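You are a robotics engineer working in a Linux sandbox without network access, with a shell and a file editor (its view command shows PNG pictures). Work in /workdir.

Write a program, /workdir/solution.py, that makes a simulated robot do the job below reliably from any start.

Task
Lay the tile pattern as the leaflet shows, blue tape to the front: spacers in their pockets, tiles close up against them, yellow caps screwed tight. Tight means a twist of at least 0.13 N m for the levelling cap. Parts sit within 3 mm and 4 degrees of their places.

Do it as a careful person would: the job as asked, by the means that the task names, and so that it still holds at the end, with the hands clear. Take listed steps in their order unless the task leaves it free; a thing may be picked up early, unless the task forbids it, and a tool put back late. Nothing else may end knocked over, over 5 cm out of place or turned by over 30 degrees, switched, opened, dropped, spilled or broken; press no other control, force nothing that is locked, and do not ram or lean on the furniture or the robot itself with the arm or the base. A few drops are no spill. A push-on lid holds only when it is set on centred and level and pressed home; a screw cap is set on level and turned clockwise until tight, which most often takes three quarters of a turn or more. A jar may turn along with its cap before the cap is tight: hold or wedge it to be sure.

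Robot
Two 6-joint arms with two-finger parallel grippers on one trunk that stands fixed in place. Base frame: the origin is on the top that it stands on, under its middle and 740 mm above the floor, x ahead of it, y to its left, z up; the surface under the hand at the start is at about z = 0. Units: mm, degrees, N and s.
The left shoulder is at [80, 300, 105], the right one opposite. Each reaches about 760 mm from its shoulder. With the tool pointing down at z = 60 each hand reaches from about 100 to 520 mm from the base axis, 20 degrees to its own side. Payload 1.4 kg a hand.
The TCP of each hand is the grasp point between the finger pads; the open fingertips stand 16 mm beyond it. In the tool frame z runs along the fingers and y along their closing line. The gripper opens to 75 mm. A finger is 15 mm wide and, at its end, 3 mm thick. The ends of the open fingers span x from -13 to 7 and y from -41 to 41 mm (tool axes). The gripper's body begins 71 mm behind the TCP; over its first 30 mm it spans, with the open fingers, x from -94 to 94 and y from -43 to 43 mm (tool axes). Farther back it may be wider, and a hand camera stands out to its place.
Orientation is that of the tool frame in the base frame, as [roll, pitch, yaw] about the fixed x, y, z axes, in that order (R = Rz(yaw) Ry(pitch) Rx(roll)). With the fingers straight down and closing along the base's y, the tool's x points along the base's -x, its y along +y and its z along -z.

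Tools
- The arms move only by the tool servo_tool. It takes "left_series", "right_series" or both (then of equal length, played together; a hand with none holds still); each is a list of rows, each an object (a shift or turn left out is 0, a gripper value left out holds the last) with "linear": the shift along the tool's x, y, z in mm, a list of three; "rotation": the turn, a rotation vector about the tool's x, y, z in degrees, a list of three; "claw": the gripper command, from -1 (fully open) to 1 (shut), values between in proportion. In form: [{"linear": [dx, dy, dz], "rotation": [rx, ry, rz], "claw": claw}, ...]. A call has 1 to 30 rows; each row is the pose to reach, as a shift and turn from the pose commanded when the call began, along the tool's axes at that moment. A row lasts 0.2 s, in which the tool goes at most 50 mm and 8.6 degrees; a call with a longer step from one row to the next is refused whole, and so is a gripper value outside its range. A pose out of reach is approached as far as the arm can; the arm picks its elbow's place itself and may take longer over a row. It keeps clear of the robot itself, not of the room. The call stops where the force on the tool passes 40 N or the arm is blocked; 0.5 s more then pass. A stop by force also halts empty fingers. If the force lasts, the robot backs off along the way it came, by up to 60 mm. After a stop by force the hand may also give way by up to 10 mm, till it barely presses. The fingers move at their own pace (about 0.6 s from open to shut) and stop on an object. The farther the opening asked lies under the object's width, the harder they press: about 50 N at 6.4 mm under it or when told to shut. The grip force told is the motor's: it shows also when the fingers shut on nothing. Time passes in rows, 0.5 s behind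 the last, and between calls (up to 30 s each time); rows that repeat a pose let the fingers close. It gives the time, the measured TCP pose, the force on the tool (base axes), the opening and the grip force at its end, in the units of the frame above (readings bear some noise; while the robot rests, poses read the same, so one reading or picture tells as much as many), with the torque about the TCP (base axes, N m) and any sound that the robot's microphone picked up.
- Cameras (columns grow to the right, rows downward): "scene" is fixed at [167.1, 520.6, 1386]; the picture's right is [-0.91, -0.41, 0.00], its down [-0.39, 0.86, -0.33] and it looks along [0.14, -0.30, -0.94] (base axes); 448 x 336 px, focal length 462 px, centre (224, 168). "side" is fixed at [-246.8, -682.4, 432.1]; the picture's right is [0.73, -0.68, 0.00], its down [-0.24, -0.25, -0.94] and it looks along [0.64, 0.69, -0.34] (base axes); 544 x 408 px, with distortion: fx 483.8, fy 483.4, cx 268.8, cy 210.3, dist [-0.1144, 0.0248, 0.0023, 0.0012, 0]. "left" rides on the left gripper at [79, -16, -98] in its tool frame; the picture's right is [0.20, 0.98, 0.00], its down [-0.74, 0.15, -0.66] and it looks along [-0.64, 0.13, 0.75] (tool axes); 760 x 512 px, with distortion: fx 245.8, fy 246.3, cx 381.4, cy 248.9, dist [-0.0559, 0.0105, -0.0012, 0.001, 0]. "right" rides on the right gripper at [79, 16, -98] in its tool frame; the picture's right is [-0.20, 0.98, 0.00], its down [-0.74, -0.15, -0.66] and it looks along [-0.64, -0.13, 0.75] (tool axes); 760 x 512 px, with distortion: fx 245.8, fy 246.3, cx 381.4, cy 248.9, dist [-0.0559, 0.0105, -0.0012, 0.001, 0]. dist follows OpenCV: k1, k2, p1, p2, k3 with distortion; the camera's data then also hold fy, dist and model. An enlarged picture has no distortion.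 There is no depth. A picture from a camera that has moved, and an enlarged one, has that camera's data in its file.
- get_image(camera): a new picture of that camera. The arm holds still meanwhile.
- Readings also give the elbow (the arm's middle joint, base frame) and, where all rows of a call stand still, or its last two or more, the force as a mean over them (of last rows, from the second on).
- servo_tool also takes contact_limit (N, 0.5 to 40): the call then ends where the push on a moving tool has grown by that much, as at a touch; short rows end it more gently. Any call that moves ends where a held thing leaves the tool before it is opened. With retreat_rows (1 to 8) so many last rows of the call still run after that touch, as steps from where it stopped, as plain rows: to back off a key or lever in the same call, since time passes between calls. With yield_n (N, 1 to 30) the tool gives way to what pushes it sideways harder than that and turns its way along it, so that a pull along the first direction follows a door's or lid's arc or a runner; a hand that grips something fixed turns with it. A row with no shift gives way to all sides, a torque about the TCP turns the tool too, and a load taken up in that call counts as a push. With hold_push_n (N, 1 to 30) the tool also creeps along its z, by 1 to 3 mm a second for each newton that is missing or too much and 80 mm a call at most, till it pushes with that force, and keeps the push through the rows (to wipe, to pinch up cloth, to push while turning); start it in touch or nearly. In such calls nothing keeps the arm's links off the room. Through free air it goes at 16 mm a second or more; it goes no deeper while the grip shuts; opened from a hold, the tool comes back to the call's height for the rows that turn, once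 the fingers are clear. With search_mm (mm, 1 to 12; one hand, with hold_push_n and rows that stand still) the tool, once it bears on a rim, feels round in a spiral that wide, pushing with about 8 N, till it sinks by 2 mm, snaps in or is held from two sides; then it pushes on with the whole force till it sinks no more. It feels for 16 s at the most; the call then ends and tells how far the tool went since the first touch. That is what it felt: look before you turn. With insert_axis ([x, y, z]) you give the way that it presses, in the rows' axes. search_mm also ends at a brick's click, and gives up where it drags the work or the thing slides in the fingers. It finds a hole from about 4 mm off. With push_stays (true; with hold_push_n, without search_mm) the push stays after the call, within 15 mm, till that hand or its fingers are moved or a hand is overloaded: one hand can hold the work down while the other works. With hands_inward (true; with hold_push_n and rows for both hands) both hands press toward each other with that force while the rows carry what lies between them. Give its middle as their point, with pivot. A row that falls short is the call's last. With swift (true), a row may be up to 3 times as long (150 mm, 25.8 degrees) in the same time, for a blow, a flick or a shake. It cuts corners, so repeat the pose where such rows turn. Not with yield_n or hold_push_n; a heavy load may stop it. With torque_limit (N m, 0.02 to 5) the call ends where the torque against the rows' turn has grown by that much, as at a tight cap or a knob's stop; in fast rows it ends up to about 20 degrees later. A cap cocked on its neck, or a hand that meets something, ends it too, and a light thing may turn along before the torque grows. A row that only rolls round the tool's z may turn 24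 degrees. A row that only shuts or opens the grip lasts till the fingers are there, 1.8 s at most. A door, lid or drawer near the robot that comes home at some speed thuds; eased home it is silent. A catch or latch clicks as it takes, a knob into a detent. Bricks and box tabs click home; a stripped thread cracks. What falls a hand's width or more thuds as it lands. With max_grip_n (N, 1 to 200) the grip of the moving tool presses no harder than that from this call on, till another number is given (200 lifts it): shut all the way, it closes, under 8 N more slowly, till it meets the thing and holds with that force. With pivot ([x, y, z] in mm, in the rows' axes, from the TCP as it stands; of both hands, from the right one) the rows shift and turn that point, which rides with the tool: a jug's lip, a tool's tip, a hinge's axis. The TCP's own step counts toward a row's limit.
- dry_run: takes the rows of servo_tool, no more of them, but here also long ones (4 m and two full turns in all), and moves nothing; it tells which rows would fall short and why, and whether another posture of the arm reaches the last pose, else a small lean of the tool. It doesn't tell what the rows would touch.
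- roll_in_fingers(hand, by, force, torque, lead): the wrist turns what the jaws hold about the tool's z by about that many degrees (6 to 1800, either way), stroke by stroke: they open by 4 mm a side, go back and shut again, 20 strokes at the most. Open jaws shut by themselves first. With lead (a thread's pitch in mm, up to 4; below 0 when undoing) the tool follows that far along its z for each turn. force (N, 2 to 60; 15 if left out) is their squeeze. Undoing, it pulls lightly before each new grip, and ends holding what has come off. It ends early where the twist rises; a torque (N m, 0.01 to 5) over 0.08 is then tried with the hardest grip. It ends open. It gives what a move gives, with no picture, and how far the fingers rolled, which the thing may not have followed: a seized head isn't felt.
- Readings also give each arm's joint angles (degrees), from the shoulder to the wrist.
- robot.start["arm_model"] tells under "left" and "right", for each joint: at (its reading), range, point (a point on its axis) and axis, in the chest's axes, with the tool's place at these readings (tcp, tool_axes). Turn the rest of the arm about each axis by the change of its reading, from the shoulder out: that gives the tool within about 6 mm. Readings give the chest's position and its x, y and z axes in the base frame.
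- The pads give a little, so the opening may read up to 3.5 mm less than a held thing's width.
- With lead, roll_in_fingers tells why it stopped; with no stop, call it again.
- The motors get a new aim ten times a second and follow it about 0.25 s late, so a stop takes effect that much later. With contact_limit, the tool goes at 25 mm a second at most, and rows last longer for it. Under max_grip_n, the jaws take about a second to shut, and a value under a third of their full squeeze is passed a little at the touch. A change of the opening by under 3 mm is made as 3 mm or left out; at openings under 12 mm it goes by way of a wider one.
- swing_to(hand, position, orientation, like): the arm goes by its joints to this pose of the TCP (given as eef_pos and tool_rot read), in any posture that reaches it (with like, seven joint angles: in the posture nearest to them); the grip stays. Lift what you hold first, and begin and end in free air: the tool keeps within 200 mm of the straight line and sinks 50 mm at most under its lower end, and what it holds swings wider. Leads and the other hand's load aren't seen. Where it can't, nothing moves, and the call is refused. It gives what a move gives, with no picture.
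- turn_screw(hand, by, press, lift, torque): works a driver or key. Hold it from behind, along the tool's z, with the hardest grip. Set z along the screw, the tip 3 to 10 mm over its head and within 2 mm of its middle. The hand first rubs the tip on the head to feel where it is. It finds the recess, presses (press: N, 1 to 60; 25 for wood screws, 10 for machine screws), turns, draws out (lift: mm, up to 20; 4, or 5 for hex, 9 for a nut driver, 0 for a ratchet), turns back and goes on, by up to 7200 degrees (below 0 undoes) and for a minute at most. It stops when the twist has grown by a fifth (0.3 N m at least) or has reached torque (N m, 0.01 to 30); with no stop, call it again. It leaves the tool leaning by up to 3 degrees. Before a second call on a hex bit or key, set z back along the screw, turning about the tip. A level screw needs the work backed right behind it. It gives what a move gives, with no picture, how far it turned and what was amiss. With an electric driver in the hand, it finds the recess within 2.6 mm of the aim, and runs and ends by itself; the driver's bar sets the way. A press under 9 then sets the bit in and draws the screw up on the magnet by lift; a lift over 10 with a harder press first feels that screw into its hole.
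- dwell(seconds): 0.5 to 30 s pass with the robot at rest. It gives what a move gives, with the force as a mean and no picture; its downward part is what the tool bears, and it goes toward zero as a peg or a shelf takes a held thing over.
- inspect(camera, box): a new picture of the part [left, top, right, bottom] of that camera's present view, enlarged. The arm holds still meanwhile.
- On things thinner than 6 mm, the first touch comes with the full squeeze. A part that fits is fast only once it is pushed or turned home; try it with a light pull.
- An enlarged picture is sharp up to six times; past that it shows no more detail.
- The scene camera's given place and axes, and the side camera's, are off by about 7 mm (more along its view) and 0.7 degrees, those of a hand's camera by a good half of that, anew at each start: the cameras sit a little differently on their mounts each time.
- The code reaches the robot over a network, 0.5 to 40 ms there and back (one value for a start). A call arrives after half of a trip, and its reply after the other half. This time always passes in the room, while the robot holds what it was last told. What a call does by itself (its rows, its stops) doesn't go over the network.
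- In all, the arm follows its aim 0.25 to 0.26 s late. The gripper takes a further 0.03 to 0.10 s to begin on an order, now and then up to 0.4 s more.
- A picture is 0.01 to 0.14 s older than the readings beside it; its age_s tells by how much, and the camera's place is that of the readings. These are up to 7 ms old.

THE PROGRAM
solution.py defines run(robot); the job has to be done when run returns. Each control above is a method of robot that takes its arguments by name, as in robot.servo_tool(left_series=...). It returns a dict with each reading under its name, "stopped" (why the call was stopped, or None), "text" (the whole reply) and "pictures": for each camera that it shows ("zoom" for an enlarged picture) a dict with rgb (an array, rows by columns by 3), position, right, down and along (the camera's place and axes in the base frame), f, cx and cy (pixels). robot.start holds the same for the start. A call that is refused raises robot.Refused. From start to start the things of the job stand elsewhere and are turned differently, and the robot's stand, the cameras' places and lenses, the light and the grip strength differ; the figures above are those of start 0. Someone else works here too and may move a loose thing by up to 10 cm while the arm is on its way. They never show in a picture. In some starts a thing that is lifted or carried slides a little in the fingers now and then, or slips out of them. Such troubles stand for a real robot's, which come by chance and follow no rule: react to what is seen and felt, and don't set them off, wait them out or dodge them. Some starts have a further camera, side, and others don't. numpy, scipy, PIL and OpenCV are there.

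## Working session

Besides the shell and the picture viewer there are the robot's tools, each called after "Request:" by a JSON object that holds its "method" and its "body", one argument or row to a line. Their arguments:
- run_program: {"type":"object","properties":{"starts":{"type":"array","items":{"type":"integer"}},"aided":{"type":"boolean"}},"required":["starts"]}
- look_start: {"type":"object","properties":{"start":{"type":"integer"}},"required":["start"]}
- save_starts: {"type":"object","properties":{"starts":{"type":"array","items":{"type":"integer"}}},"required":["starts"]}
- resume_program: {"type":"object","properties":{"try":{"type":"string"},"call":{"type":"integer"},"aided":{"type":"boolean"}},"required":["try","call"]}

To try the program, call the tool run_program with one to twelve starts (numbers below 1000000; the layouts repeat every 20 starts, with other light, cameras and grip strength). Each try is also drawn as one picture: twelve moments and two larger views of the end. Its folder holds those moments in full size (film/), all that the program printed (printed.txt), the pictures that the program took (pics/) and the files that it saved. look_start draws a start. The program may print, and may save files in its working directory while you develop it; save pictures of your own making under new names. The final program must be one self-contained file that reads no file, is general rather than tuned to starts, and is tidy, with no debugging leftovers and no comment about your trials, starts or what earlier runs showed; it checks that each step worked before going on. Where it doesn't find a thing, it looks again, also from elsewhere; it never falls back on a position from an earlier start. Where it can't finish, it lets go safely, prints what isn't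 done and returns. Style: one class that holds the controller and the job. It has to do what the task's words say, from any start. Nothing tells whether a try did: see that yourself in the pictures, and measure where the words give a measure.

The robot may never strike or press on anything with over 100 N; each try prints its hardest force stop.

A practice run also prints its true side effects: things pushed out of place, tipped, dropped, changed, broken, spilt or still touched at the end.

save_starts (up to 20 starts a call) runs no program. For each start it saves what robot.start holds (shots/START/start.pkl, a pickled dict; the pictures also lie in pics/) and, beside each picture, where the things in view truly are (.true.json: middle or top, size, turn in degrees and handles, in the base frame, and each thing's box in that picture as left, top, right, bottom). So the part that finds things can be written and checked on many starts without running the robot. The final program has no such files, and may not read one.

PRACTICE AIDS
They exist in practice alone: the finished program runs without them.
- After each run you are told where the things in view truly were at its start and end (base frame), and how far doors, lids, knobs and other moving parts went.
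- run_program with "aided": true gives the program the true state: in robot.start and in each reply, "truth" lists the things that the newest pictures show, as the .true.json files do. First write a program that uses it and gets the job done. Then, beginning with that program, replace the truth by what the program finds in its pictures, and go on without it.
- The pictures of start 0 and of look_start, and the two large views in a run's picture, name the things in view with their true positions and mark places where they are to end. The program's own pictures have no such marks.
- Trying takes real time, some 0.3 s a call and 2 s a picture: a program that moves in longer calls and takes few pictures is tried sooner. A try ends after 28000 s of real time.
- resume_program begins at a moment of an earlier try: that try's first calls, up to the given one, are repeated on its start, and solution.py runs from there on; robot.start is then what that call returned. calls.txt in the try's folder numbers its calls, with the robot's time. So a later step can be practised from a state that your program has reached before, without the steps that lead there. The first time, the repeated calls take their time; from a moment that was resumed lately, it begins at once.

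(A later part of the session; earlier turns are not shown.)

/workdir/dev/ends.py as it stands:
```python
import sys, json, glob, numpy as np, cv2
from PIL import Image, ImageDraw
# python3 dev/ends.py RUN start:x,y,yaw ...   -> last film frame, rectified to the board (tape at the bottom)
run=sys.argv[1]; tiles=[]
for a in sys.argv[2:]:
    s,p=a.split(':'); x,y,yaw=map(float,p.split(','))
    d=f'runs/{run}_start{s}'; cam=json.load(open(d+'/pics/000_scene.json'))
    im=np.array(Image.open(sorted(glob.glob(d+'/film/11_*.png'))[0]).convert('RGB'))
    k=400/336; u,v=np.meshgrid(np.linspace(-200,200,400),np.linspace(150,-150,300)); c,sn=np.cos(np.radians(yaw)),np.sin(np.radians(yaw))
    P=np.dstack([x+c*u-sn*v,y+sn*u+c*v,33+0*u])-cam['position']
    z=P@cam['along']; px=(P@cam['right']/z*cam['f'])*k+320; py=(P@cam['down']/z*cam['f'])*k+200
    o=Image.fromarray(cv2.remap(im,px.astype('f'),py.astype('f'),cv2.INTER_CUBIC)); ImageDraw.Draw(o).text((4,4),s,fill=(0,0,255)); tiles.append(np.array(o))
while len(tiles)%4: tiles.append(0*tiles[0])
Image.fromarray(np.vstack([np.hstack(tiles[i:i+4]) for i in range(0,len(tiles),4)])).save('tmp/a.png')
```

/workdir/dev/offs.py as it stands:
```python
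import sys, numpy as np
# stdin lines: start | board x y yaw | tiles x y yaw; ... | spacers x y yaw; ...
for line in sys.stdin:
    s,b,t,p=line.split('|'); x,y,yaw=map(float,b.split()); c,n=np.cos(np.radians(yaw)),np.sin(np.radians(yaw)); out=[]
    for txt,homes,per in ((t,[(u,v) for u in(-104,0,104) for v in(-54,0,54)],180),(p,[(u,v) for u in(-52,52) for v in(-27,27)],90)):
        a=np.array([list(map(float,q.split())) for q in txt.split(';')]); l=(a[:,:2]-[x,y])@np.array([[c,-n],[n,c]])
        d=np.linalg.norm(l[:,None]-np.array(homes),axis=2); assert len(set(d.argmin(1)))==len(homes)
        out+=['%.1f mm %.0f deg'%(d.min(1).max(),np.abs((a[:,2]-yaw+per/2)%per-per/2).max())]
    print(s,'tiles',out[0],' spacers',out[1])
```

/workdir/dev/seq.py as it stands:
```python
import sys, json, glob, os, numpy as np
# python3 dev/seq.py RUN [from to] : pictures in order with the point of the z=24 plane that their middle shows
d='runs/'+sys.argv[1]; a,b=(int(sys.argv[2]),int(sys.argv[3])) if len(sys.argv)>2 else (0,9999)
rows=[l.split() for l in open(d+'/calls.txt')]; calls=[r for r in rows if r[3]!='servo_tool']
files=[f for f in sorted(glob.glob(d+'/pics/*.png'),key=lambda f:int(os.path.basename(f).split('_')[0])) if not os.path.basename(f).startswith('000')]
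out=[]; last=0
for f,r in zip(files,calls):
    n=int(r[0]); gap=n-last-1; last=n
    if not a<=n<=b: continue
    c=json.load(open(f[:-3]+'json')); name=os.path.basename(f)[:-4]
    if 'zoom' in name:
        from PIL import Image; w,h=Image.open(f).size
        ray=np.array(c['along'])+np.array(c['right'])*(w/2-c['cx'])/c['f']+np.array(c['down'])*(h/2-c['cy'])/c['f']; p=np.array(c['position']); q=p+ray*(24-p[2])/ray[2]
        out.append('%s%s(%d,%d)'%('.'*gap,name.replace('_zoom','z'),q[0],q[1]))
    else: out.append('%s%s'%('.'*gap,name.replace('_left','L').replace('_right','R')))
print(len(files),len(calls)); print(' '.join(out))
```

View /workdir/tmp/a.png

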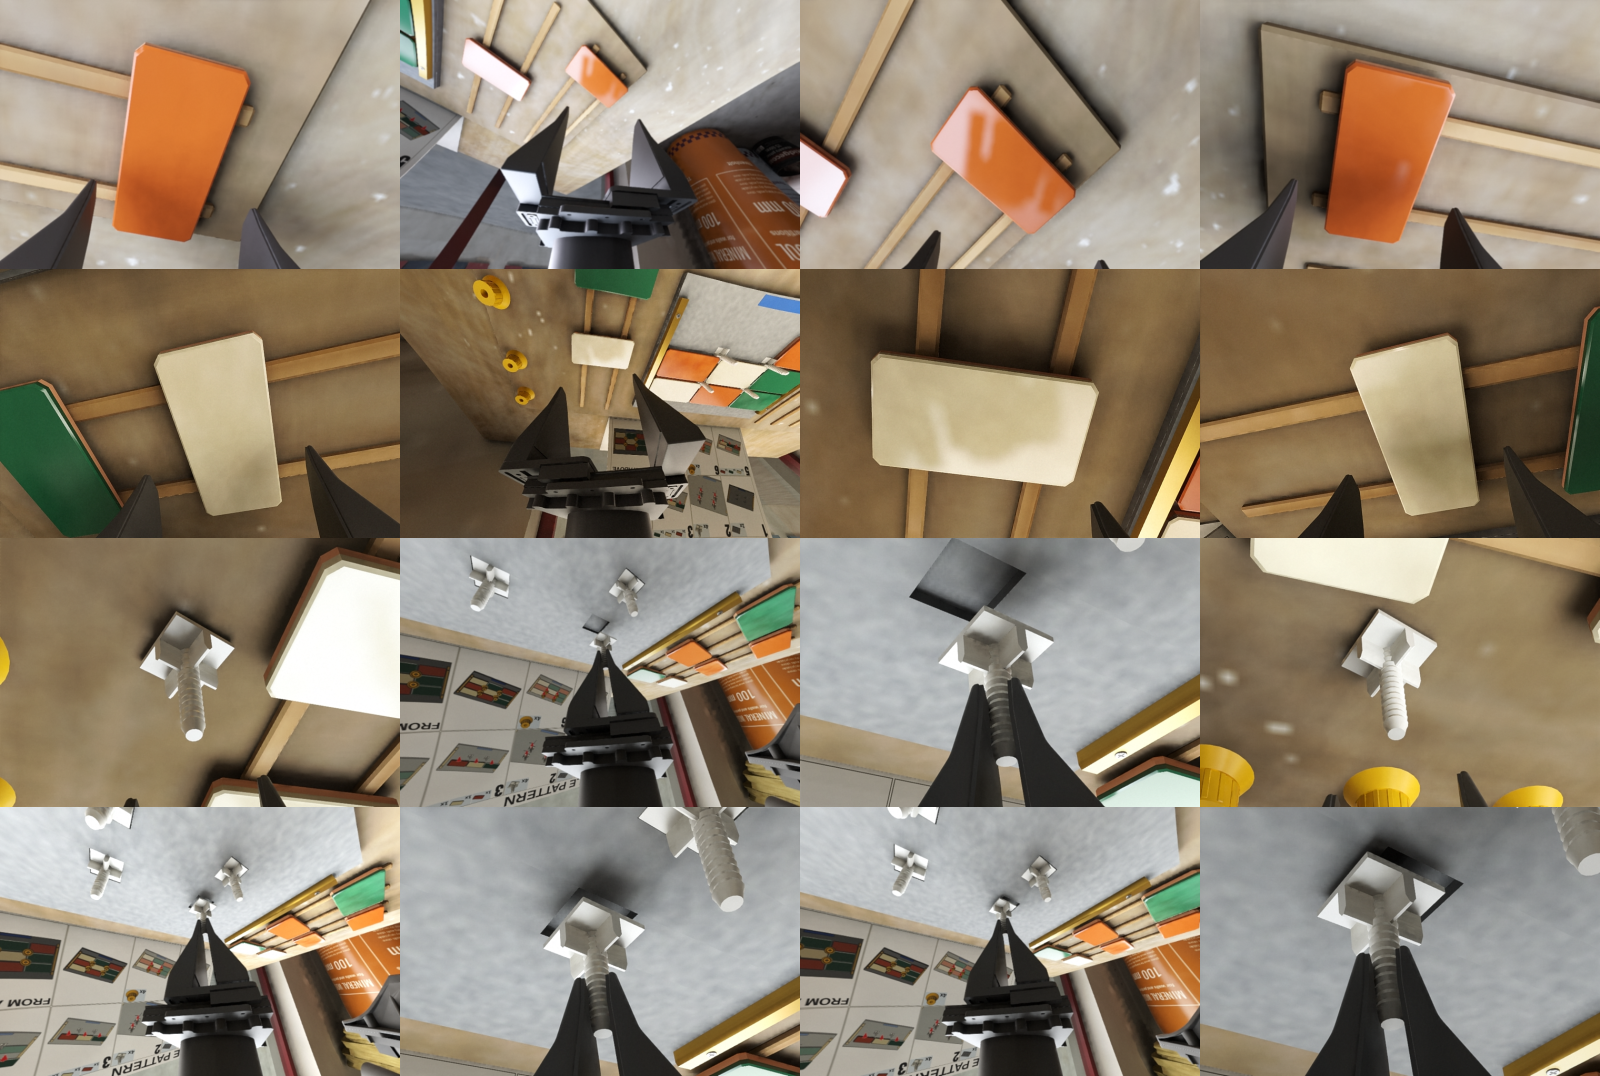

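Request:
{"method": "run_program", "body": {
  "starts": [505,507,510,512,513,514,515,516,521,522,531,538]
}}

```text
start 505: the program ran to its end; ended at 1338 s after 703 calls; force stops 0; side effects: none; picture: runs/031_start505/film.png
truly, at the start (base frame, mm): backer board middle [370.0, 40.0, 23.0], turned -90.0 degrees; glazed tile middle [370.0, 425.0, 23.0], turned -90.0 degrees; glazed tile middle [265.0, 295.0, 23.0], turned -90.0 degrees; glazed tile middle [370.0, -215.0, 23.0], turned -90.0 degrees; glazed tile middle [475.0, 295.0, 23.0], turned -90.0 degrees; glazed tile middle [475.0, -215.0, 23.0], turned -90.0 degrees; glazed tile middle [265.0, 425.0, 23.0], turned -90.0 degrees; glazed tile middle [265.0, -215.0, 23.0], turned -90.0 degrees; glazed tile middle [370.0, 295.0, 23.0], turned -90.0 degrees; glazed tile middle [475.0, 425.0, 23.0], turned -90.0 degrees; levelling spacer middle [250.0, -310.0, 32.0], turned -90.0 degrees; levelling spacer middle [330.0, -310.0, 32.0], turned -90.0 degrees; levelling spacer middle [410.0, -310.0, 32.0], turned -90.0 degrees; levelling spacer middle [490.0, -310.0, 32.0], turned -90.0 degrees; levelling cap middle [235.0, -391.0, 24.0], turned -148.0 degrees; levelling cap middle [330.0, -372.0, 24.0], turned -90.0 degrees
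truly, at the end (base frame, mm): backer board middle [370.0, 40.0, 23.0], turned -90.0 degrees; glazed tile middle [371.0, -64.0, 29.0], turned 91.0 degrees; glazed tile middle [425.0, 144.0, 29.0], turned 90.0 degrees; glazed tile middle [316.0, -64.0, 29.0], turned 90.0 degrees; glazed tile middle [370.0, 144.0, 29.0], turned 90.0 degrees; glazed tile middle [424.0, -65.0, 29.0], turned 90.0 degrees; glazed tile middle [316.0, 144.0, 29.0], turned 90.0 degrees; glazed tile middle [315.0, 40.0, 29.0], turned 89.0 degrees; glazed tile middle [425.0, 39.0, 29.0], turned 90.0 degrees; glazed tile middle [370.0, 40.0, 29.0], turned 91.0 degrees; levelling spacer middle [397.0, -12.0, 41.0], turned 179.0 degrees; levelling spacer middle [343.0, -12.0, 41.0], turned 178.0 degrees; levelling spacer middle [343.0, 92.0, 41.0], turned 179.0 degrees; levelling spacer middle [397.0, 92.0, 41.0], turned -1.0 degrees; levelling cap middle [397.0, -12.0, 46.0], turned 146.0 degrees; levelling cap middle [343.0, -12.0, 46.0], turned -175.0 degrees
Setback: the cap is not where it was
All parts are home and the caps are tight.

start 507: the program ran to its end; ended at 1334 s after 719 calls; force stops 0; side effects: none; picture: runs/031_start507/film.png
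truly, at the start (base frame, mm): backer board middle [370.0, 40.0, 23.0], turned -90.0 degrees; glazed tile middle [370.0, 425.0, 23.0], turned -90.0 degrees; glazed tile middle [265.0, 295.0, 23.0], turned -90.0 degrees; glazed tile middle [370.0, -215.0, 23.0], turned -90.0 degrees; glazed tile middle [475.0, 295.0, 23.0], turned -90.0 degrees; glazed tile middle [475.0, -215.0, 23.0], turned -90.0 degrees; glazed tile middle [265.0, 425.0, 23.0], turned -90.0 degrees; glazed tile middle [265.0, -215.0, 23.0], turned -90.0 degrees; glazed tile middle [370.0, 295.0, 23.0], turned -90.0 degrees; glazed tile middle [475.0, 425.0, 23.0], turned -90.0 degrees; levelling spacer middle [250.0, -310.0, 32.0], turned -90.0 degrees; levelling spacer middle [330.0, -310.0, 32.0], turned -90.0 degrees; levelling spacer middle [410.0, -310.0, 32.0], turned -90.0 degrees; levelling spacer middle [509.0, -315.0, 32.0], turned 74.0 degrees; levelling cap middle [250.0, -372.0, 24.0], turned -90.0 degrees; levelling cap middle [313.0, -371.0, 24.0], turned -135.0 degrees
truly, at the end (base frame, mm): backer board middle [370.0, 40.0, 23.0], turned -90.0 degrees; glazed tile middle [370.0, -64.0, 29.0], turned 91.0 degrees; glazed tile middle [425.0, 144.0, 29.0], turned 90.0 degrees; glazed tile middle [316.0, -64.0, 29.0], turned 90.0 degrees; glazed tile middle [370.0, 144.0, 29.0], turned 90.0 degrees; glazed tile middle [424.0, -65.0, 29.0], turned 90.0 degrees; glazed tile middle [317.0, 144.0, 29.0], turned 90.0 degrees; glazed tile middle [316.0, 40.0, 29.0], turned 90.0 degrees; glazed tile middle [424.0, 39.0, 29.0], turned 91.0 degrees; glazed tile middle [370.0, 39.0, 29.0], turned 91.0 degrees; levelling spacer middle [343.0, -12.0, 41.0], turned 179.0 degrees; levelling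 spacer middle [397.0, -12.0, 41.0], turned 179.0 degrees; levelling spacer middle [397.0, 92.0, 41.0], turned -91.0 degrees; levelling spacer middle [343.0, 92.0, 41.0], turned 89.0 degrees; levelling cap middle [397.0, -12.0, 46.0], turned -47.0 degrees; levelling cap middle [397.0, 92.0, 46.0], turned -8.0 degrees
All parts are home and the caps are tight.

start 510: the program ran to its end; ended at 1355 s after 705 calls; force stops 0; side effects: none; picture: runs/031_start510/film.png
truly, at the start (base frame, mm): backer board middle [370.0, -10.0, 23.0], turned -90.0 degrees; glazed tile middle [370.0, 375.0, 23.0], turned -90.0 degrees; glazed tile middle [265.0, 245.0, 23.0], turned -90.0 degrees; glazed tile middle [370.0, -265.0, 23.0], turned -90.0 degrees; glazed tile middle [475.0, 245.0, 23.0], turned -90.0 degrees; glazed tile middle [475.0, -265.0, 23.0], turned -90.0 degrees; glazed tile middle [265.0, 375.0, 23.0], turned -90.0 degrees; glazed tile middle [265.0, -265.0, 23.0], turned -90.0 degrees; glazed tile middle [370.0, 245.0, 23.0], turned -90.0 degrees; glazed tile middle [475.0, 375.0, 23.0], turned -90.0 degrees; levelling spacer middle [233.0, -369.0, 32.0], turned 121.0 degrees; levelling spacer middle [330.0, -360.0, 32.0], turned -90.0 degrees; levelling spacer middle [410.0, -360.0, 32.0], turned -90.0 degrees; levelling spacer middle [490.0, -360.0, 32.0], turned -90.0 degrees; levelling cap middle [250.0, -422.0, 24.0], turned -90.0 degrees; levelling cap middle [321.0, -440.0, 24.0], turned 45.0 degrees
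truly, at the end (base frame, mm): backer board middle [370.0, -10.0, 23.0], turned -90.0 degrees; glazed tile middle [370.0, -114.0, 29.0], turned 91.0 degrees; glazed tile middle [424.0, 94.0, 29.0], turned 90.0 degrees; glazed tile middle [316.0, -114.0, 29.0], turned 90.0 degrees; glazed tile middle [370.0, 94.0, 29.0], turned 90.0 degrees; glazed tile middle [425.0, -115.0, 29.0], turned 90.0 degrees; glazed tile middle [316.0, 94.0, 29.0], turned 90.0 degrees; glazed tile middle [316.0, -11.0, 29.0], turned 90.0 degrees; glazed tile middle [424.0, -11.0, 29.0], turned 90.0 degrees; glazed tile middle [370.0, -11.0, 29.0], turned 91.0 degrees; levelling spacer middle [397.0, -62.0, 41.0], turned -1.0 degrees; levelling spacer middle [343.0, -62.0, 41.0], turned 179.0 degrees; levelling spacer middle [343.0, 42.0, 41.0], turned 179.0 degrees; levelling spacer middle [397.0, 42.0, 41.0], turned 178.0 degrees; levelling cap middle [397.0, -62.0, 46.0], turned -170.0 degrees; levelling cap middle [343.0, -62.0, 46.0], turned -36.0 degrees
Setback: the spacer is not where it was
All parts are home and the caps are tight.

start 512: the program ran to its end; ended at 1247 s after 652 calls; force stops 0; side effects: none; picture: runs/031_start512/film.png
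truly, at the start (base frame, mm): backer board middle [298.0, 108.0, 23.0], turned -3.0 degrees; glazed tile middle [320.0, 475.0, 23.0], turned -90.0 degrees; glazed tile middle [215.0, 345.0, 23.0], turned -90.0 degrees; glazed tile middle [320.0, -165.0, 23.0], turned -90.0 degrees; glazed tile middle [425.0, 345.0, 23.0], turned -90.0 degrees; glazed tile middle [425.0, -165.0, 23.0], turned -90.0 degrees; glazed tile middle [215.0, 475.0, 23.0], turned -90.0 degrees; glazed tile middle [215.0, -165.0, 23.0], turned -90.0 degrees; glazed tile middle [320.0, 345.0, 23.0], turned -90.0 degrees; glazed tile middle [425.0, 475.0, 23.0], turned -90.0 degrees; levelling spacer middle [198.0, -275.0, 32.0], turned -84.0 degrees; levelling spacer middle [280.0, -260.0, 32.0], turned -90.0 degrees; levelling spacer middle [360.0, -260.0, 32.0], turned -90.0 degrees; levelling spacer middle [440.0, -260.0, 32.0], turned -90.0 degrees; levelling cap middle [200.0, -322.0, 24.0], turned -90.0 degrees; levelling cap middle [280.0, -322.0, 24.0], turned -90.0 degrees
truly, at the end (base frame, mm): backer board middle [298.0, 108.0, 23.0], turned -3.0 degrees; glazed tile middle [402.0, 102.0, 29.0], turned 177.0 degrees; glazed tile middle [194.0, 115.0, 29.0], turned 176.0 degrees; glazed tile middle [405.0, 156.0, 29.0], turned -3.0 degrees; glazed tile middle [197.0, 168.0, 29.0], turned 177.0 degrees; glazed tile middle [398.0, 47.0, 29.0], turned 177.0 degrees; glazed tile middle [302.0, 163.0, 29.0], turned 177.0 degrees; glazed tile middle [295.0, 54.0, 29.0], turned 177.0 degrees; glazed tile middle [191.0, 60.0, 29.0], turned 177.0 degrees; glazed tile middle [298.0, 108.0, 29.0], turned 177.0 degrees; levelling spacer middle [348.0, 78.0, 41.0], turned 85.0 degrees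; levelling spacer middle [248.0, 138.0, 41.0], turned -6.0 degrees; levelling spacer middle [352.0, 132.0, 41.0], turned -94.0 degrees; levelling spacer middle [244.0, 84.0, 41.0], turned -5.0 degrees; levelling cap middle [352.0, 132.0, 46.0], turned -82.0 degrees; levelling cap middle [348.0, 78.0, 46.0], turned 0.0 degrees
Setback: the spacer is not where it was
All parts are home and the caps are tight.

start 513: the program ran to its end; ended at 1279 s after 692 calls; force stops 0; side effects: none; picture: runs/031_start513/film.png
truly, at the start (base frame, mm): backer board middle [289.0, -45.0, 23.0], turned 10.0 degrees; glazed tile middle [320.0, 375.0, 23.0], turned -90.0 degrees; glazed tile middle [215.0, 245.0, 23.0], turned -90.0 degrees; glazed tile middle [320.0, -265.0, 23.0], turned -90.0 degrees; glazed tile middle [425.0, 245.0, 23.0], turned -90.0 degrees; glazed tile middle [425.0, -265.0, 23.0], turned -90.0 degrees; glazed tile middle [215.0, 375.0, 23.0], turned -90.0 degrees; glazed tile middle [215.0, -265.0, 23.0], turned -90.0 degrees; glazed tile middle [320.0, 245.0, 23.0], turned -90.0 degrees; glazed tile middle [425.0, 375.0, 23.0], turned -90.0 degrees; levelling spacer middle [200.0, -360.0, 32.0], turned -90.0 degrees; levelling spacer middle [280.0, -360.0, 32.0], turned -90.0 degrees; levelling spacer middle [360.0, -360.0, 32.0], turned -90.0 degrees; levelling spacer middle [454.0, -363.0, 32.0], turned 8.0 degrees; levelling cap middle [184.0, -429.0, 24.0], turned 152.0 degrees; levelling cap middle [280.0, -422.0, 24.0], turned -90.0 degrees
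truly, at the end (base frame, mm): backer board middle [289.0, -45.0, 23.0], turned 10.0 degrees; glazed tile middle [279.0, 9.0, 29.0], turned 10.0 degrees; glazed tile middle [298.0, -99.0, 29.0], turned -170.0 degrees; glazed tile middle [401.0, -82.0, 29.0], turned -171.0 degrees; glazed tile middle [177.0, -9.0, 29.0], turned -170.0 degrees; glazed tile middle [288.0, -45.0, 29.0], turned -170.0 degrees; glazed tile middle [195.0, -115.0, 29.0], turned -170.0 degrees; glazed tile middle [186.0, -62.0, 29.0], turned -171.0 degrees; glazed tile middle [392.0, -28.0, 29.0], turned -170.0 degrees; glazed tile middle [383.0, 26.0, 29.0], turned -169.0 degrees; levelling spacer middle [336.0, -10.0, 41.0], turned -83.0 degrees; levelling spacer middle [345.0, -63.0, 41.0], turned -82.0 degrees; levelling spacer middle [242.0, -80.0, 41.0], turned -81.0 degrees; levelling spacer middle [233.0, -27.0, 41.0], turned 9.0 degrees; levelling cap middle [336.0, -10.0, 46.0], turned -147.0 degrees; levelling cap middle [345.0, -63.0, 46.0], turned -71.0 degrees
Setback: the spacer is not where it was
Setback: stopped in row 8 (right hand): the held thing left the tool; the commanded pose is now the measured one
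Setback: stopped in row 5 (left hand): the held thing left the tool; the commanded pose is now the measured one
All parts are home and the caps are tight.

start 514: the program ran to its end; ended at 1325 s after 714 calls; force stops 0; side effects: none; picture: runs/031_start514/film.png
truly, at the start (base frame, mm): backer board middle [370.0, 40.0, 23.0], turned -90.0 degrees; glazed tile middle [370.0, 425.0, 23.0], turned -90.0 degrees; glazed tile middle [265.0, 295.0, 23.0], turned -90.0 degrees; glazed tile middle [370.0, -215.0, 23.0], turned -90.0 degrees; glazed tile middle [475.0, 295.0, 23.0], turned -90.0 degrees; glazed tile middle [475.0, -215.0, 23.0], turned -90.0 degrees; glazed tile middle [265.0, 425.0, 23.0], turned -90.0 degrees; glazed tile middle [265.0, -215.0, 23.0], turned -90.0 degrees; glazed tile middle [370.0, 295.0, 23.0], turned -90.0 degrees; glazed tile middle [475.0, 425.0, 23.0], turned -90.0 degrees; levelling spacer middle [250.0, -310.0, 32.0], turned -90.0 degrees; levelling spacer middle [330.0, -310.0, 32.0], turned -90.0 degrees; levelling spacer middle [410.0, -310.0, 32.0], turned -90.0 degrees; levelling spacer middle [490.0, -310.0, 32.0], turned -90.0 degrees; levelling cap middle [264.0, -390.0, 24.0], turned 67.0 degrees; levelling cap middle [330.0, -372.0, 24.0], turned -90.0 degrees
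truly, at the end (base frame, mm): backer board middle [370.0, 40.0, 23.0], turned -90.0 degrees; glazed tile middle [370.0, -64.0, 29.0], turned 91.0 degrees; glazed tile middle [425.0, 144.0, 29.0], turned 90.0 degrees; glazed tile middle [316.0, -64.0, 29.0], turned 90.0 degrees; glazed tile middle [371.0, 144.0, 29.0], turned 90.0 degrees; glazed tile middle [425.0, -64.0, 29.0], turned 91.0 degrees; glazed tile middle [425.0, 39.0, 29.0], turned 90.0 degrees; glazed tile middle [315.0, 40.0, 29.0], turned 90.0 degrees; glazed tile middle [316.0, 144.0, 29.0], turned 90.0 degrees; glazed tile middle [370.0, 39.0, 29.0], turned 90.0 degrees; levelling spacer middle [343.0, -12.0, 41.0], turned 178.0 degrees; levelling spacer middle [397.0, -12.0, 41.0], turned 179.0 degrees; levelling spacer middle [343.0, 92.0, 41.0], turned 178.0 degrees; levelling spacer middle [397.0, 92.0, 41.0], turned -2.0 degrees; levelling cap middle [397.0, -12.0, 46.0], turned 103.0 degrees; levelling cap middle [343.0, -12.0, 46.0], turned -173.0 degrees
All parts are home and the caps are tight.

start 515: the program ran to its end; ended at 1417 s after 731 calls; force stops 0; side effects: none; picture: runs/031_start515/film.png
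truly, at the start (base frame, mm): backer board middle [370.0, 90.0, 23.0], turned -90.0 degrees; glazed tile middle [370.0, 475.0, 23.0], turned -90.0 degrees; glazed tile middle [265.0, 345.0, 23.0], turned -90.0 degrees; glazed tile middle [370.0, -165.0, 23.0], turned -90.0 degrees; glazed tile middle [475.0, 345.0, 23.0], turned -90.0 degrees; glazed tile middle [475.0, -165.0, 23.0], turned -90.0 degrees; glazed tile middle [265.0, 475.0, 23.0], turned -90.0 degrees; glazed tile middle [265.0, -165.0, 23.0], turned -90.0 degrees; glazed tile middle [370.0, 345.0, 23.0], turned -90.0 degrees; glazed tile middle [475.0, 475.0, 23.0], turned -90.0 degrees; levelling spacer middle [266.0, -251.0, 32.0], turned -44.0 degrees; levelling spacer middle [330.0, -260.0, 32.0], turned -90.0 degrees; levelling spacer middle [410.0, -260.0, 32.0], turned -90.0 degrees; levelling spacer middle [490.0, -260.0, 32.0], turned -90.0 degrees; levelling cap middle [250.0, -322.0, 24.0], turned -90.0 degrees; levelling cap middle [330.0, -322.0, 24.0], turned -90.0 degrees
truly, at the end (base frame, mm): backer board middle [370.0, 90.0, 23.0], turned -90.0 degrees; glazed tile middle [424.0, 90.0, 29.0], turned 90.0 degrees; glazed tile middle [425.0, 194.0, 29.0], turned 90.0 degrees; glazed tile middle [314.0, -14.0, 29.0], turned 90.0 degrees; glazed tile middle [370.0, 194.0, 29.0], turned 90.0 degrees; glazed tile middle [424.0, -15.0, 29.0], turned -90.0 degrees; glazed tile middle [369.0, -14.0, 29.0], turned 90.0 degrees; glazed tile middle [316.0, 90.0, 29.0], turned -90.0 degrees; glazed tile middle [316.0, 194.0, 29.0], turned 90.0 degrees; glazed tile middle [370.0, 90.0, 29.0], turned 90.0 degrees; levelling spacer middle [343.0, 142.0, 41.0], turned -91.0 degrees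; levelling spacer middle [343.0, 38.0, 41.0], turned 90.0 degrees; levelling spacer middle [397.0, 38.0, 41.0], turned -2.0 degrees; levelling spacer middle [397.0, 142.0, 41.0], turned 179.0 degrees; levelling cap middle [397.0, 38.0, 46.0], turned 19.0 degrees; levelling cap middle [343.0, 38.0, 46.0], turned -161.0 degrees
All parts are home and the caps are tight.

start 516: the program ran to its end; ended at 1341 s after 687 calls; force stops 0; side effects: none; picture: runs/031_start516/film.png
truly, at the start (base frame, mm): backer board middle [340.0, 33.0, 23.0], turned 96.0 degrees; glazed tile middle [370.0, 425.0, 23.0], turned -90.0 degrees; glazed tile middle [265.0, 295.0, 23.0], turned -90.0 degrees; glazed tile middle [370.0, -215.0, 23.0], turned -90.0 degrees; glazed tile middle [475.0, 295.0, 23.0], turned -90.0 degrees; glazed tile middle [475.0, -215.0, 23.0], turned -90.0 degrees; glazed tile middle [265.0, 425.0, 23.0], turned -90.0 degrees; glazed tile middle [265.0, -215.0, 23.0], turned -90.0 degrees; glazed tile middle [370.0, 295.0, 23.0], turned -90.0 degrees; glazed tile middle [475.0, 425.0, 23.0], turned -90.0 degrees; levelling spacer middle [250.0, -310.0, 32.0], turned -90.0 degrees; levelling spacer middle [330.0, -310.0, 32.0], turned -90.0 degrees; levelling spacer middle [410.0, -310.0, 32.0], turned -90.0 degrees; levelling spacer middle [510.0, -319.0, 32.0], turned -96.0 degrees; levelling cap middle [250.0, -372.0, 24.0], turned -90.0 degrees; levelling cap middle [330.0, -372.0, 24.0], turned -90.0 degrees
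truly, at the end (base frame, mm): backer board middle [340.0, 33.0, 23.0], turned 96.0 degrees; glazed tile middle [329.0, 137.0, 29.0], turned -84.0 degrees; glazed tile middle [395.0, 39.0, 29.0], turned -83.0 degrees; glazed tile middle [274.0, 131.0, 29.0], turned -83.0 degrees; glazed tile middle [298.0, -76.0, 29.0], turned -82.0 degrees; glazed tile middle [340.0, 33.0, 29.0], turned 97.0 degrees; glazed tile middle [406.0, -65.0, 29.0], turned 97.0 degrees; glazed tile middle [353.0, -70.0, 29.0], turned -82.0 degrees; glazed tile middle [286.0, 27.0, 29.0], turned -84.0 degrees; glazed tile middle [383.0, 142.0, 29.0], turned -84.0 degrees; levelling spacer middle [319.0, -21.0, 41.0], turned 4.0 degrees; levelling spacer middle [373.0, -16.0, 41.0], turned 5.0 degrees; levelling spacer middle [308.0, 82.0, 41.0], turned 4.0 degrees; levelling spacer middle [361.0, 88.0, 41.0], turned -176.0 degrees; levelling cap middle [308.0, 82.0, 46.0], turned 13.0 degrees; levelling cap middle [361.0, 88.0, 46.0], turned 42.0 degrees
Setback: the spacer is not where it was
Setback: stopped in row 8 (right hand): the held thing left the tool; the commanded pose is now the measured one
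All parts are home and the caps are tight.

start 521: the program ran to its end; ended at 1252 s after 691 calls; force stops 0; side effects: none; picture: runs/031_start521/film.png
truly, at the start (base frame, mm): backer board middle [344.0, -53.0, 23.0], turned 85.0 degrees; glazed tile middle [370.0, 325.0, 23.0], turned -90.0 degrees; glazed tile middle [265.0, 195.0, 23.0], turned -90.0 degrees; glazed tile middle [370.0, -315.0, 23.0], turned -90.0 degrees; glazed tile middle [475.0, 195.0, 23.0], turned -90.0 degrees; glazed tile middle [475.0, -315.0, 23.0], turned -90.0 degrees; glazed tile middle [265.0, 325.0, 23.0], turned -90.0 degrees; glazed tile middle [265.0, -315.0, 23.0], turned -90.0 degrees; glazed tile middle [370.0, 195.0, 23.0], turned -90.0 degrees; glazed tile middle [475.0, 325.0, 23.0], turned -90.0 degrees; levelling spacer middle [236.0, -401.0, 32.0], turned -32.0 degrees; levelling spacer middle [330.0, -410.0, 32.0], turned -90.0 degrees; levelling spacer middle [392.0, -397.0, 32.0], turned -136.0 degrees; levelling spacer middle [490.0, -410.0, 32.0], turned -90.0 degrees; levelling cap middle [250.0, -472.0, 24.0], turned -90.0 degrees; levelling cap middle [330.0, -472.0, 24.0], turned -90.0 degrees
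truly, at the end (base frame, mm): backer board middle [344.0, -53.0, 23.0], turned 85.0 degrees; glazed tile middle [390.0, -162.0, 29.0], turned -95.0 degrees; glazed tile middle [399.0, -58.0, 29.0], turned -95.0 degrees; glazed tile middle [299.0, 55.0, 29.0], turned -95.0 degrees; glazed tile middle [282.0, -153.0, 29.0], turned -94.0 degrees; glazed tile middle [344.0, -53.0, 29.0], turned -94.0 degrees; glazed tile middle [290.0, -49.0, 29.0], turned -94.0 degrees; glazed tile middle [336.0, -157.0, 29.0], turned -94.0 degrees; glazed tile middle [353.0, 51.0, 29.0], turned -94.0 degrees; glazed tile middle [407.0, 46.0, 29.0], turned -94.0 degrees; levelling spacer middle [321.0, 1.0, 41.0], turned 84.0 degrees; levelling spacer middle [375.0, -3.0, 41.0], turned -7.0 degrees; levelling spacer middle [367.0, -107.0, 41.0], turned -95.0 degrees; levelling spacer middle [313.0, -103.0, 41.0], turned -6.0 degrees; levelling cap middle [321.0, 1.0, 46.0], turned 3.0 degrees; levelling cap middle [375.0, -3.0, 46.0], turned 164.0 degrees
All parts are home and the caps are tight.

start 522: the program ran to its end; ended at 1464 s after 777 calls; force stops 0; side effects: none; picture: runs/031_start522/film.png
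truly, at the start (base frame, mm): backer board middle [370.0, 40.0, 23.0], turned -90.0 degrees; glazed tile middle [370.0, 425.0, 23.0], turned -90.0 degrees; glazed tile middle [265.0, 295.0, 23.0], turned -90.0 degrees; glazed tile middle [370.0, -215.0, 23.0], turned -90.0 degrees; glazed tile middle [475.0, 295.0, 23.0], turned -90.0 degrees; glazed tile middle [475.0, -215.0, 23.0], turned -90.0 degrees; glazed tile middle [265.0, 425.0, 23.0], turned -90.0 degrees; glazed tile middle [265.0, -215.0, 23.0], turned -90.0 degrees; glazed tile middle [370.0, 295.0, 23.0], turned -90.0 degrees; glazed tile middle [475.0, 425.0, 23.0], turned -90.0 degrees; levelling spacer middle [250.0, -310.0, 32.0], turned -90.0 degrees; levelling spacer middle [330.0, -310.0, 32.0], turned -90.0 degrees; levelling spacer middle [393.0, -293.0, 32.0], turned -109.0 degrees; levelling spacer middle [490.0, -310.0, 32.0], turned -90.0 degrees; levelling cap middle [250.0, -372.0, 24.0], turned -90.0 degrees; levelling cap middle [330.0, -372.0, 24.0], turned -90.0 degrees
truly, at the end (base frame, mm): backer board middle [370.0, 40.0, 23.0], turned -90.0 degrees; glazed tile middle [370.0, -64.0, 29.0], turned 91.0 degrees; glazed tile middle [424.0, 144.0, 29.0], turned 91.0 degrees; glazed tile middle [316.0, -64.0, 29.0], turned 91.0 degrees; glazed tile middle [371.0, 144.0, 29.0], turned 90.0 degrees; glazed tile middle [426.0, -64.0, 29.0], turned -90.0 degrees; glazed tile middle [317.0, 145.0, 29.0], turned 90.0 degrees; glazed tile middle [316.0, 40.0, 29.0], turned 90.0 degrees; glazed tile middle [425.0, 40.0, 29.0], turned 90.0 degrees; glazed tile middle [370.0, 40.0, 29.0], turned 90.0 degrees; levelling spacer middle [343.0, -12.0, 41.0], turned 179.0 degrees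; levelling spacer middle [397.0, -12.0, 41.0], turned 0.0 degrees; levelling spacer middle [398.0, 92.0, 41.0], turned -180.0 degrees; levelling spacer middle [343.0, 92.0, 41.0], turned -90.0 degrees; levelling cap middle [397.0, -12.0, 46.0], turned 38.0 degrees; levelling cap middle [343.0, -12.0, 46.0], turned -58.0 degrees
Setback: the spacer is not where it was
Setback: the tile does not go down
All parts are home and the caps are tight.

start 531: the program ran to its end; ended at 1188 s after 625 calls; force stops 0; side effects: none; picture: runs/031_start531/film.png
truly, at the start (base frame, mm): backer board middle [296.0, 46.0, 23.0], turned -6.0 degrees; glazed tile middle [320.0, 475.0, 23.0], turned -90.0 degrees; glazed tile middle [215.0, 345.0, 23.0], turned -90.0 degrees; glazed tile middle [320.0, -165.0, 23.0], turned -90.0 degrees; glazed tile middle [425.0, 345.0, 23.0], turned -90.0 degrees; glazed tile middle [425.0, -165.0, 23.0], turned -90.0 degrees; glazed tile middle [215.0, 475.0, 23.0], turned -90.0 degrees; glazed tile middle [215.0, -165.0, 23.0], turned -90.0 degrees; glazed tile middle [320.0, 345.0, 23.0], turned -90.0 degrees; glazed tile middle [425.0, 475.0, 23.0], turned -90.0 degrees; levelling spacer middle [200.0, -260.0, 32.0], turned -90.0 degrees; levelling spacer middle [287.0, -268.0, 32.0], turned 8.0 degrees; levelling spacer middle [377.0, -256.0, 32.0], turned -177.0 degrees; levelling spacer middle [440.0, -260.0, 32.0], turned -90.0 degrees; levelling cap middle [200.0, -322.0, 24.0], turned -90.0 degrees; levelling cap middle [280.0, -322.0, 24.0], turned -90.0 degrees
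truly, at the end (base frame, mm): backer board middle [296.0, 46.0, 23.0], turned -6.0 degrees; glazed tile middle [400.0, 35.0, 29.0], turned 174.0 degrees; glazed tile middle [290.0, -8.0, 29.0], turned 174.0 degrees; glazed tile middle [394.0, -19.0, 29.0], turned 174.0 degrees; glazed tile middle [198.0, 111.0, 29.0], turned 175.0 degrees; glazed tile middle [296.0, 46.0, 29.0], turned 175.0 degrees; glazed tile middle [187.0, 2.0, 29.0], turned 175.0 degrees; glazed tile middle [192.0, 57.0, 29.0], turned 174.0 degrees; glazed tile middle [301.0, 100.0, 29.0], turned 174.0 degrees; glazed tile middle [406.0, 89.0, 29.0], turned 174.0 degrees; levelling spacer middle [345.0, 14.0, 41.0], turned -97.0 degrees; levelling spacer middle [247.0, 78.0, 41.0], turned -7.0 degrees; levelling spacer middle [351.0, 68.0, 41.0], turned -98.0 degrees; levelling spacer middle [241.0, 24.0, 41.0], turned -96.0 degrees; levelling cap middle [351.0, 68.0, 46.0], turned 118.0 degrees; levelling cap middle [345.0, 14.0, 46.0], turned 0.0 degrees
Setback: the spacer is not where it was
All parts are home and the caps are tight.

start 538: the program ran to its end; ended at 1509 s after 773 calls; force stops 0; side effects: none; picture: runs/031_start538/film.png
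truly, at the start (base frame, mm): backer board middle [370.0, 40.0, 23.0], turned -90.0 degrees; glazed tile middle [370.0, 425.0, 23.0], turned -90.0 degrees; glazed tile middle [265.0, 295.0, 23.0], turned -90.0 degrees; glazed tile middle [370.0, -215.0, 23.0], turned -90.0 degrees; glazed tile middle [475.0, 295.0, 23.0], turned -90.0 degrees; glazed tile middle [475.0, -215.0, 23.0], turned -90.0 degrees; glazed tile middle [265.0, 425.0, 23.0], turned -90.0 degrees; glazed tile middle [265.0, -215.0, 23.0], turned -90.0 degrees; glazed tile middle [370.0, 295.0, 23.0], turned -90.0 degrees; glazed tile middle [475.0, 425.0, 23.0], turned -90.0 degrees; levelling spacer middle [236.0, -298.0, 32.0], turned 106.0 degrees; levelling spacer middle [330.0, -310.0, 32.0], turned -90.0 degrees; levelling spacer middle [410.0, -310.0, 32.0], turned -90.0 degrees; levelling spacer middle [490.0, -310.0, 32.0], turned -90.0 degrees; levelling cap middle [245.0, -381.0, 24.0], turned 171.0 degrees; levelling cap middle [330.0, -372.0, 24.0], turned -90.0 degrees
truly, at the end (base frame, mm): backer board middle [370.0, 40.0, 23.0], turned -90.0 degrees; glazed tile middle [370.0, -64.0, 29.0], turned 91.0 degrees; glazed tile middle [371.0, 144.0, 29.0], turned 90.0 degrees; glazed tile middle [315.0, -64.0, 29.0], turned 90.0 degrees; glazed tile middle [425.0, 144.0, 29.0], turned 90.0 degrees; glazed tile middle [424.0, -65.0, 29.0], turned -90.0 degrees; glazed tile middle [424.0, 40.0, 29.0], turned 90.0 degrees; glazed tile middle [316.0, 40.0, 29.0], turned 90.0 degrees; glazed tile middle [317.0, 144.0, 29.0], turned 90.0 degrees; glazed tile middle [370.0, 40.0, 29.0], turned 90.0 degrees; levelling spacer middle [397.0, -12.0, 41.0], turned 0.0 degrees; levelling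 spacer middle [343.0, -12.0, 41.0], turned 179.0 degrees; levelling spacer middle [343.0, 92.0, 41.0], turned -92.0 degrees; levelling spacer middle [398.0, 92.0, 41.0], turned 180.0 degrees; levelling cap middle [397.0, -12.0, 46.0], turned -104.0 degrees; levelling cap middle [343.0, -12.0, 46.0], turned -49.0 degrees
Setback: the tile is not where it was
Setback: no tile can be brought to its place
All parts are home and the caps are tight.
```

```bash
cd /workdir
python3 dev/offs.py <<'E'
505|370 40 -90|371 -64 91;425 144 90;316 -64 90;370 144 90;424 -65 90;316 144 90;315 40 89;425 39 90;370 40 91|397 -12 179;343 -12 178;343 92 179;397 92 -1
507|370 40 -90|370 -64 91;425 144 90;316 -64 90;370 144 90;424 -65 90;317 144 90;316 40 90;424 39 91;370 39 91|343 -12 179;397 -12 179;397 92 -91;343 92 89
510|370 -10 -90|370 -114 91;424 94 90;316 -114 90;370 94 90;425 -115 90;316 94 90;316 -11 90;424 -11 90;370 -11 91|397 -62 -1;343 -62 179;343 42 179;397 42 178
512|298 108 -3|402 102 177;194 115 176;405 156 -3;197 168 177;398 47 177;302 163 177;295 54 177;191 60 177;298 108 177|348 78 85;248 138 -6;352 132 -94;244 84 -5
513|289 -45 10|279 9 10;298 -99 -170;401 -82 -171;177 -9 -170;288 -45 -170;195 -115 -170;186 -62 -171;392 -28 -170;383 26 -169|336 -10 -83;345 -63 -82;242 -80 -81;233 -27 9
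514|370 40 -90|370 -64 91;425 144 90;316 -64 90;371 144 90;425 -64 91;425 39 90;315 40 90;316 144 90;370 39 90|343 -12 178;397 -12 179;343 92 178;397 92 -2
515|370 90 -90|424 90 90;425 194 90;314 -14 90;370 194 90;424 -15 -90;369 -14 90;316 90 -90;316 194 90;370 90 90|343 142 -91;343 38 90;397 38 -2;397 142 179
516|340 33 96|329 137 -84;395 39 -83;274 131 -83;298 -76 -82;340 33 97;406 -65 97;353 -70 -82;286 27 -84;383 142 -84|319 -21 4;373 -16 5;308 82 4;361 88 -176
521|344 -53 85|390 -162 -95;399 -58 -95;299 55 -95;282 -153 -94;344 -53 -94;290 -49 -94;336 -157 -94;353 51 -94;407 46 -94|321 1 84;375 -3 -7;367 -107 -95;313 -103 -6
522|370 40 -90|370 -64 91;424 144 91;316 -64 91;371 144 90;426 -64 -90;317 145 90;316 40 90;425 40 90;370 40 90|343 -12 179;397 -12 0;398 92 -180;343 92 -90
531|296 46 -6|400 35 174;290 -8 174;394 -19 174;198 111 175;296 46 175;187 2 175;192 57 174;301 100 174;406 89 174|345 14 -97;247 78 -7;351 68 -98;241 24 -96
538|370 40 -90|370 -64 91;371 144 90;315 -64 90;425 144 90;424 -65 -90;424 40 90;316 40 90;317 144 90;370 40 90|397 -12 0;343 -12 179;343 92 -92;398 92 180
E
python3 dev/ends.py 031 505:370,40,-90 507:370,40,-90 510:370,-10,-90 512:298,108,-3 513:289,-45,10 514:370,40,-90 515:370,90,-90 516:340,33,96 521:344,-53,85 522:370,40,-90 531:296,46,-6 538:370,40,-90
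```

```text
505 tiles 1.4 mm 1 deg  spacers 0.0 mm 2 deg
507 tiles 1.0 mm 1 deg  spacers 0.0 mm 1 deg
510 tiles 1.4 mm 1 deg  spacers 0.0 mm 2 deg
512 tiles 1.9 mm 1 deg  spacers 0.7 mm 3 deg
513 tiles 1.9 mm 1 deg  spacers 0.8 mm 3 deg
514 tiles 1.4 mm 1 deg  spacers 0.0 mm 2 deg
515 tiles 2.0 mm 0 deg  spacers 0.0 mm 2 deg
516 tiles 2.2 mm 2 deg  spacers 0.7 mm 2 deg
521 tiles 1.4 mm 1 deg  spacers 0.7 mm 2 deg
522 tiles 2.0 mm 1 deg  spacers 1.0 mm 1 deg
531 tiles 1.2 mm 1 deg  spacers 0.7 mm 2 deg
538 tiles 1.0 mm 1 deg  spacers 1.0 mm 2 deg
```

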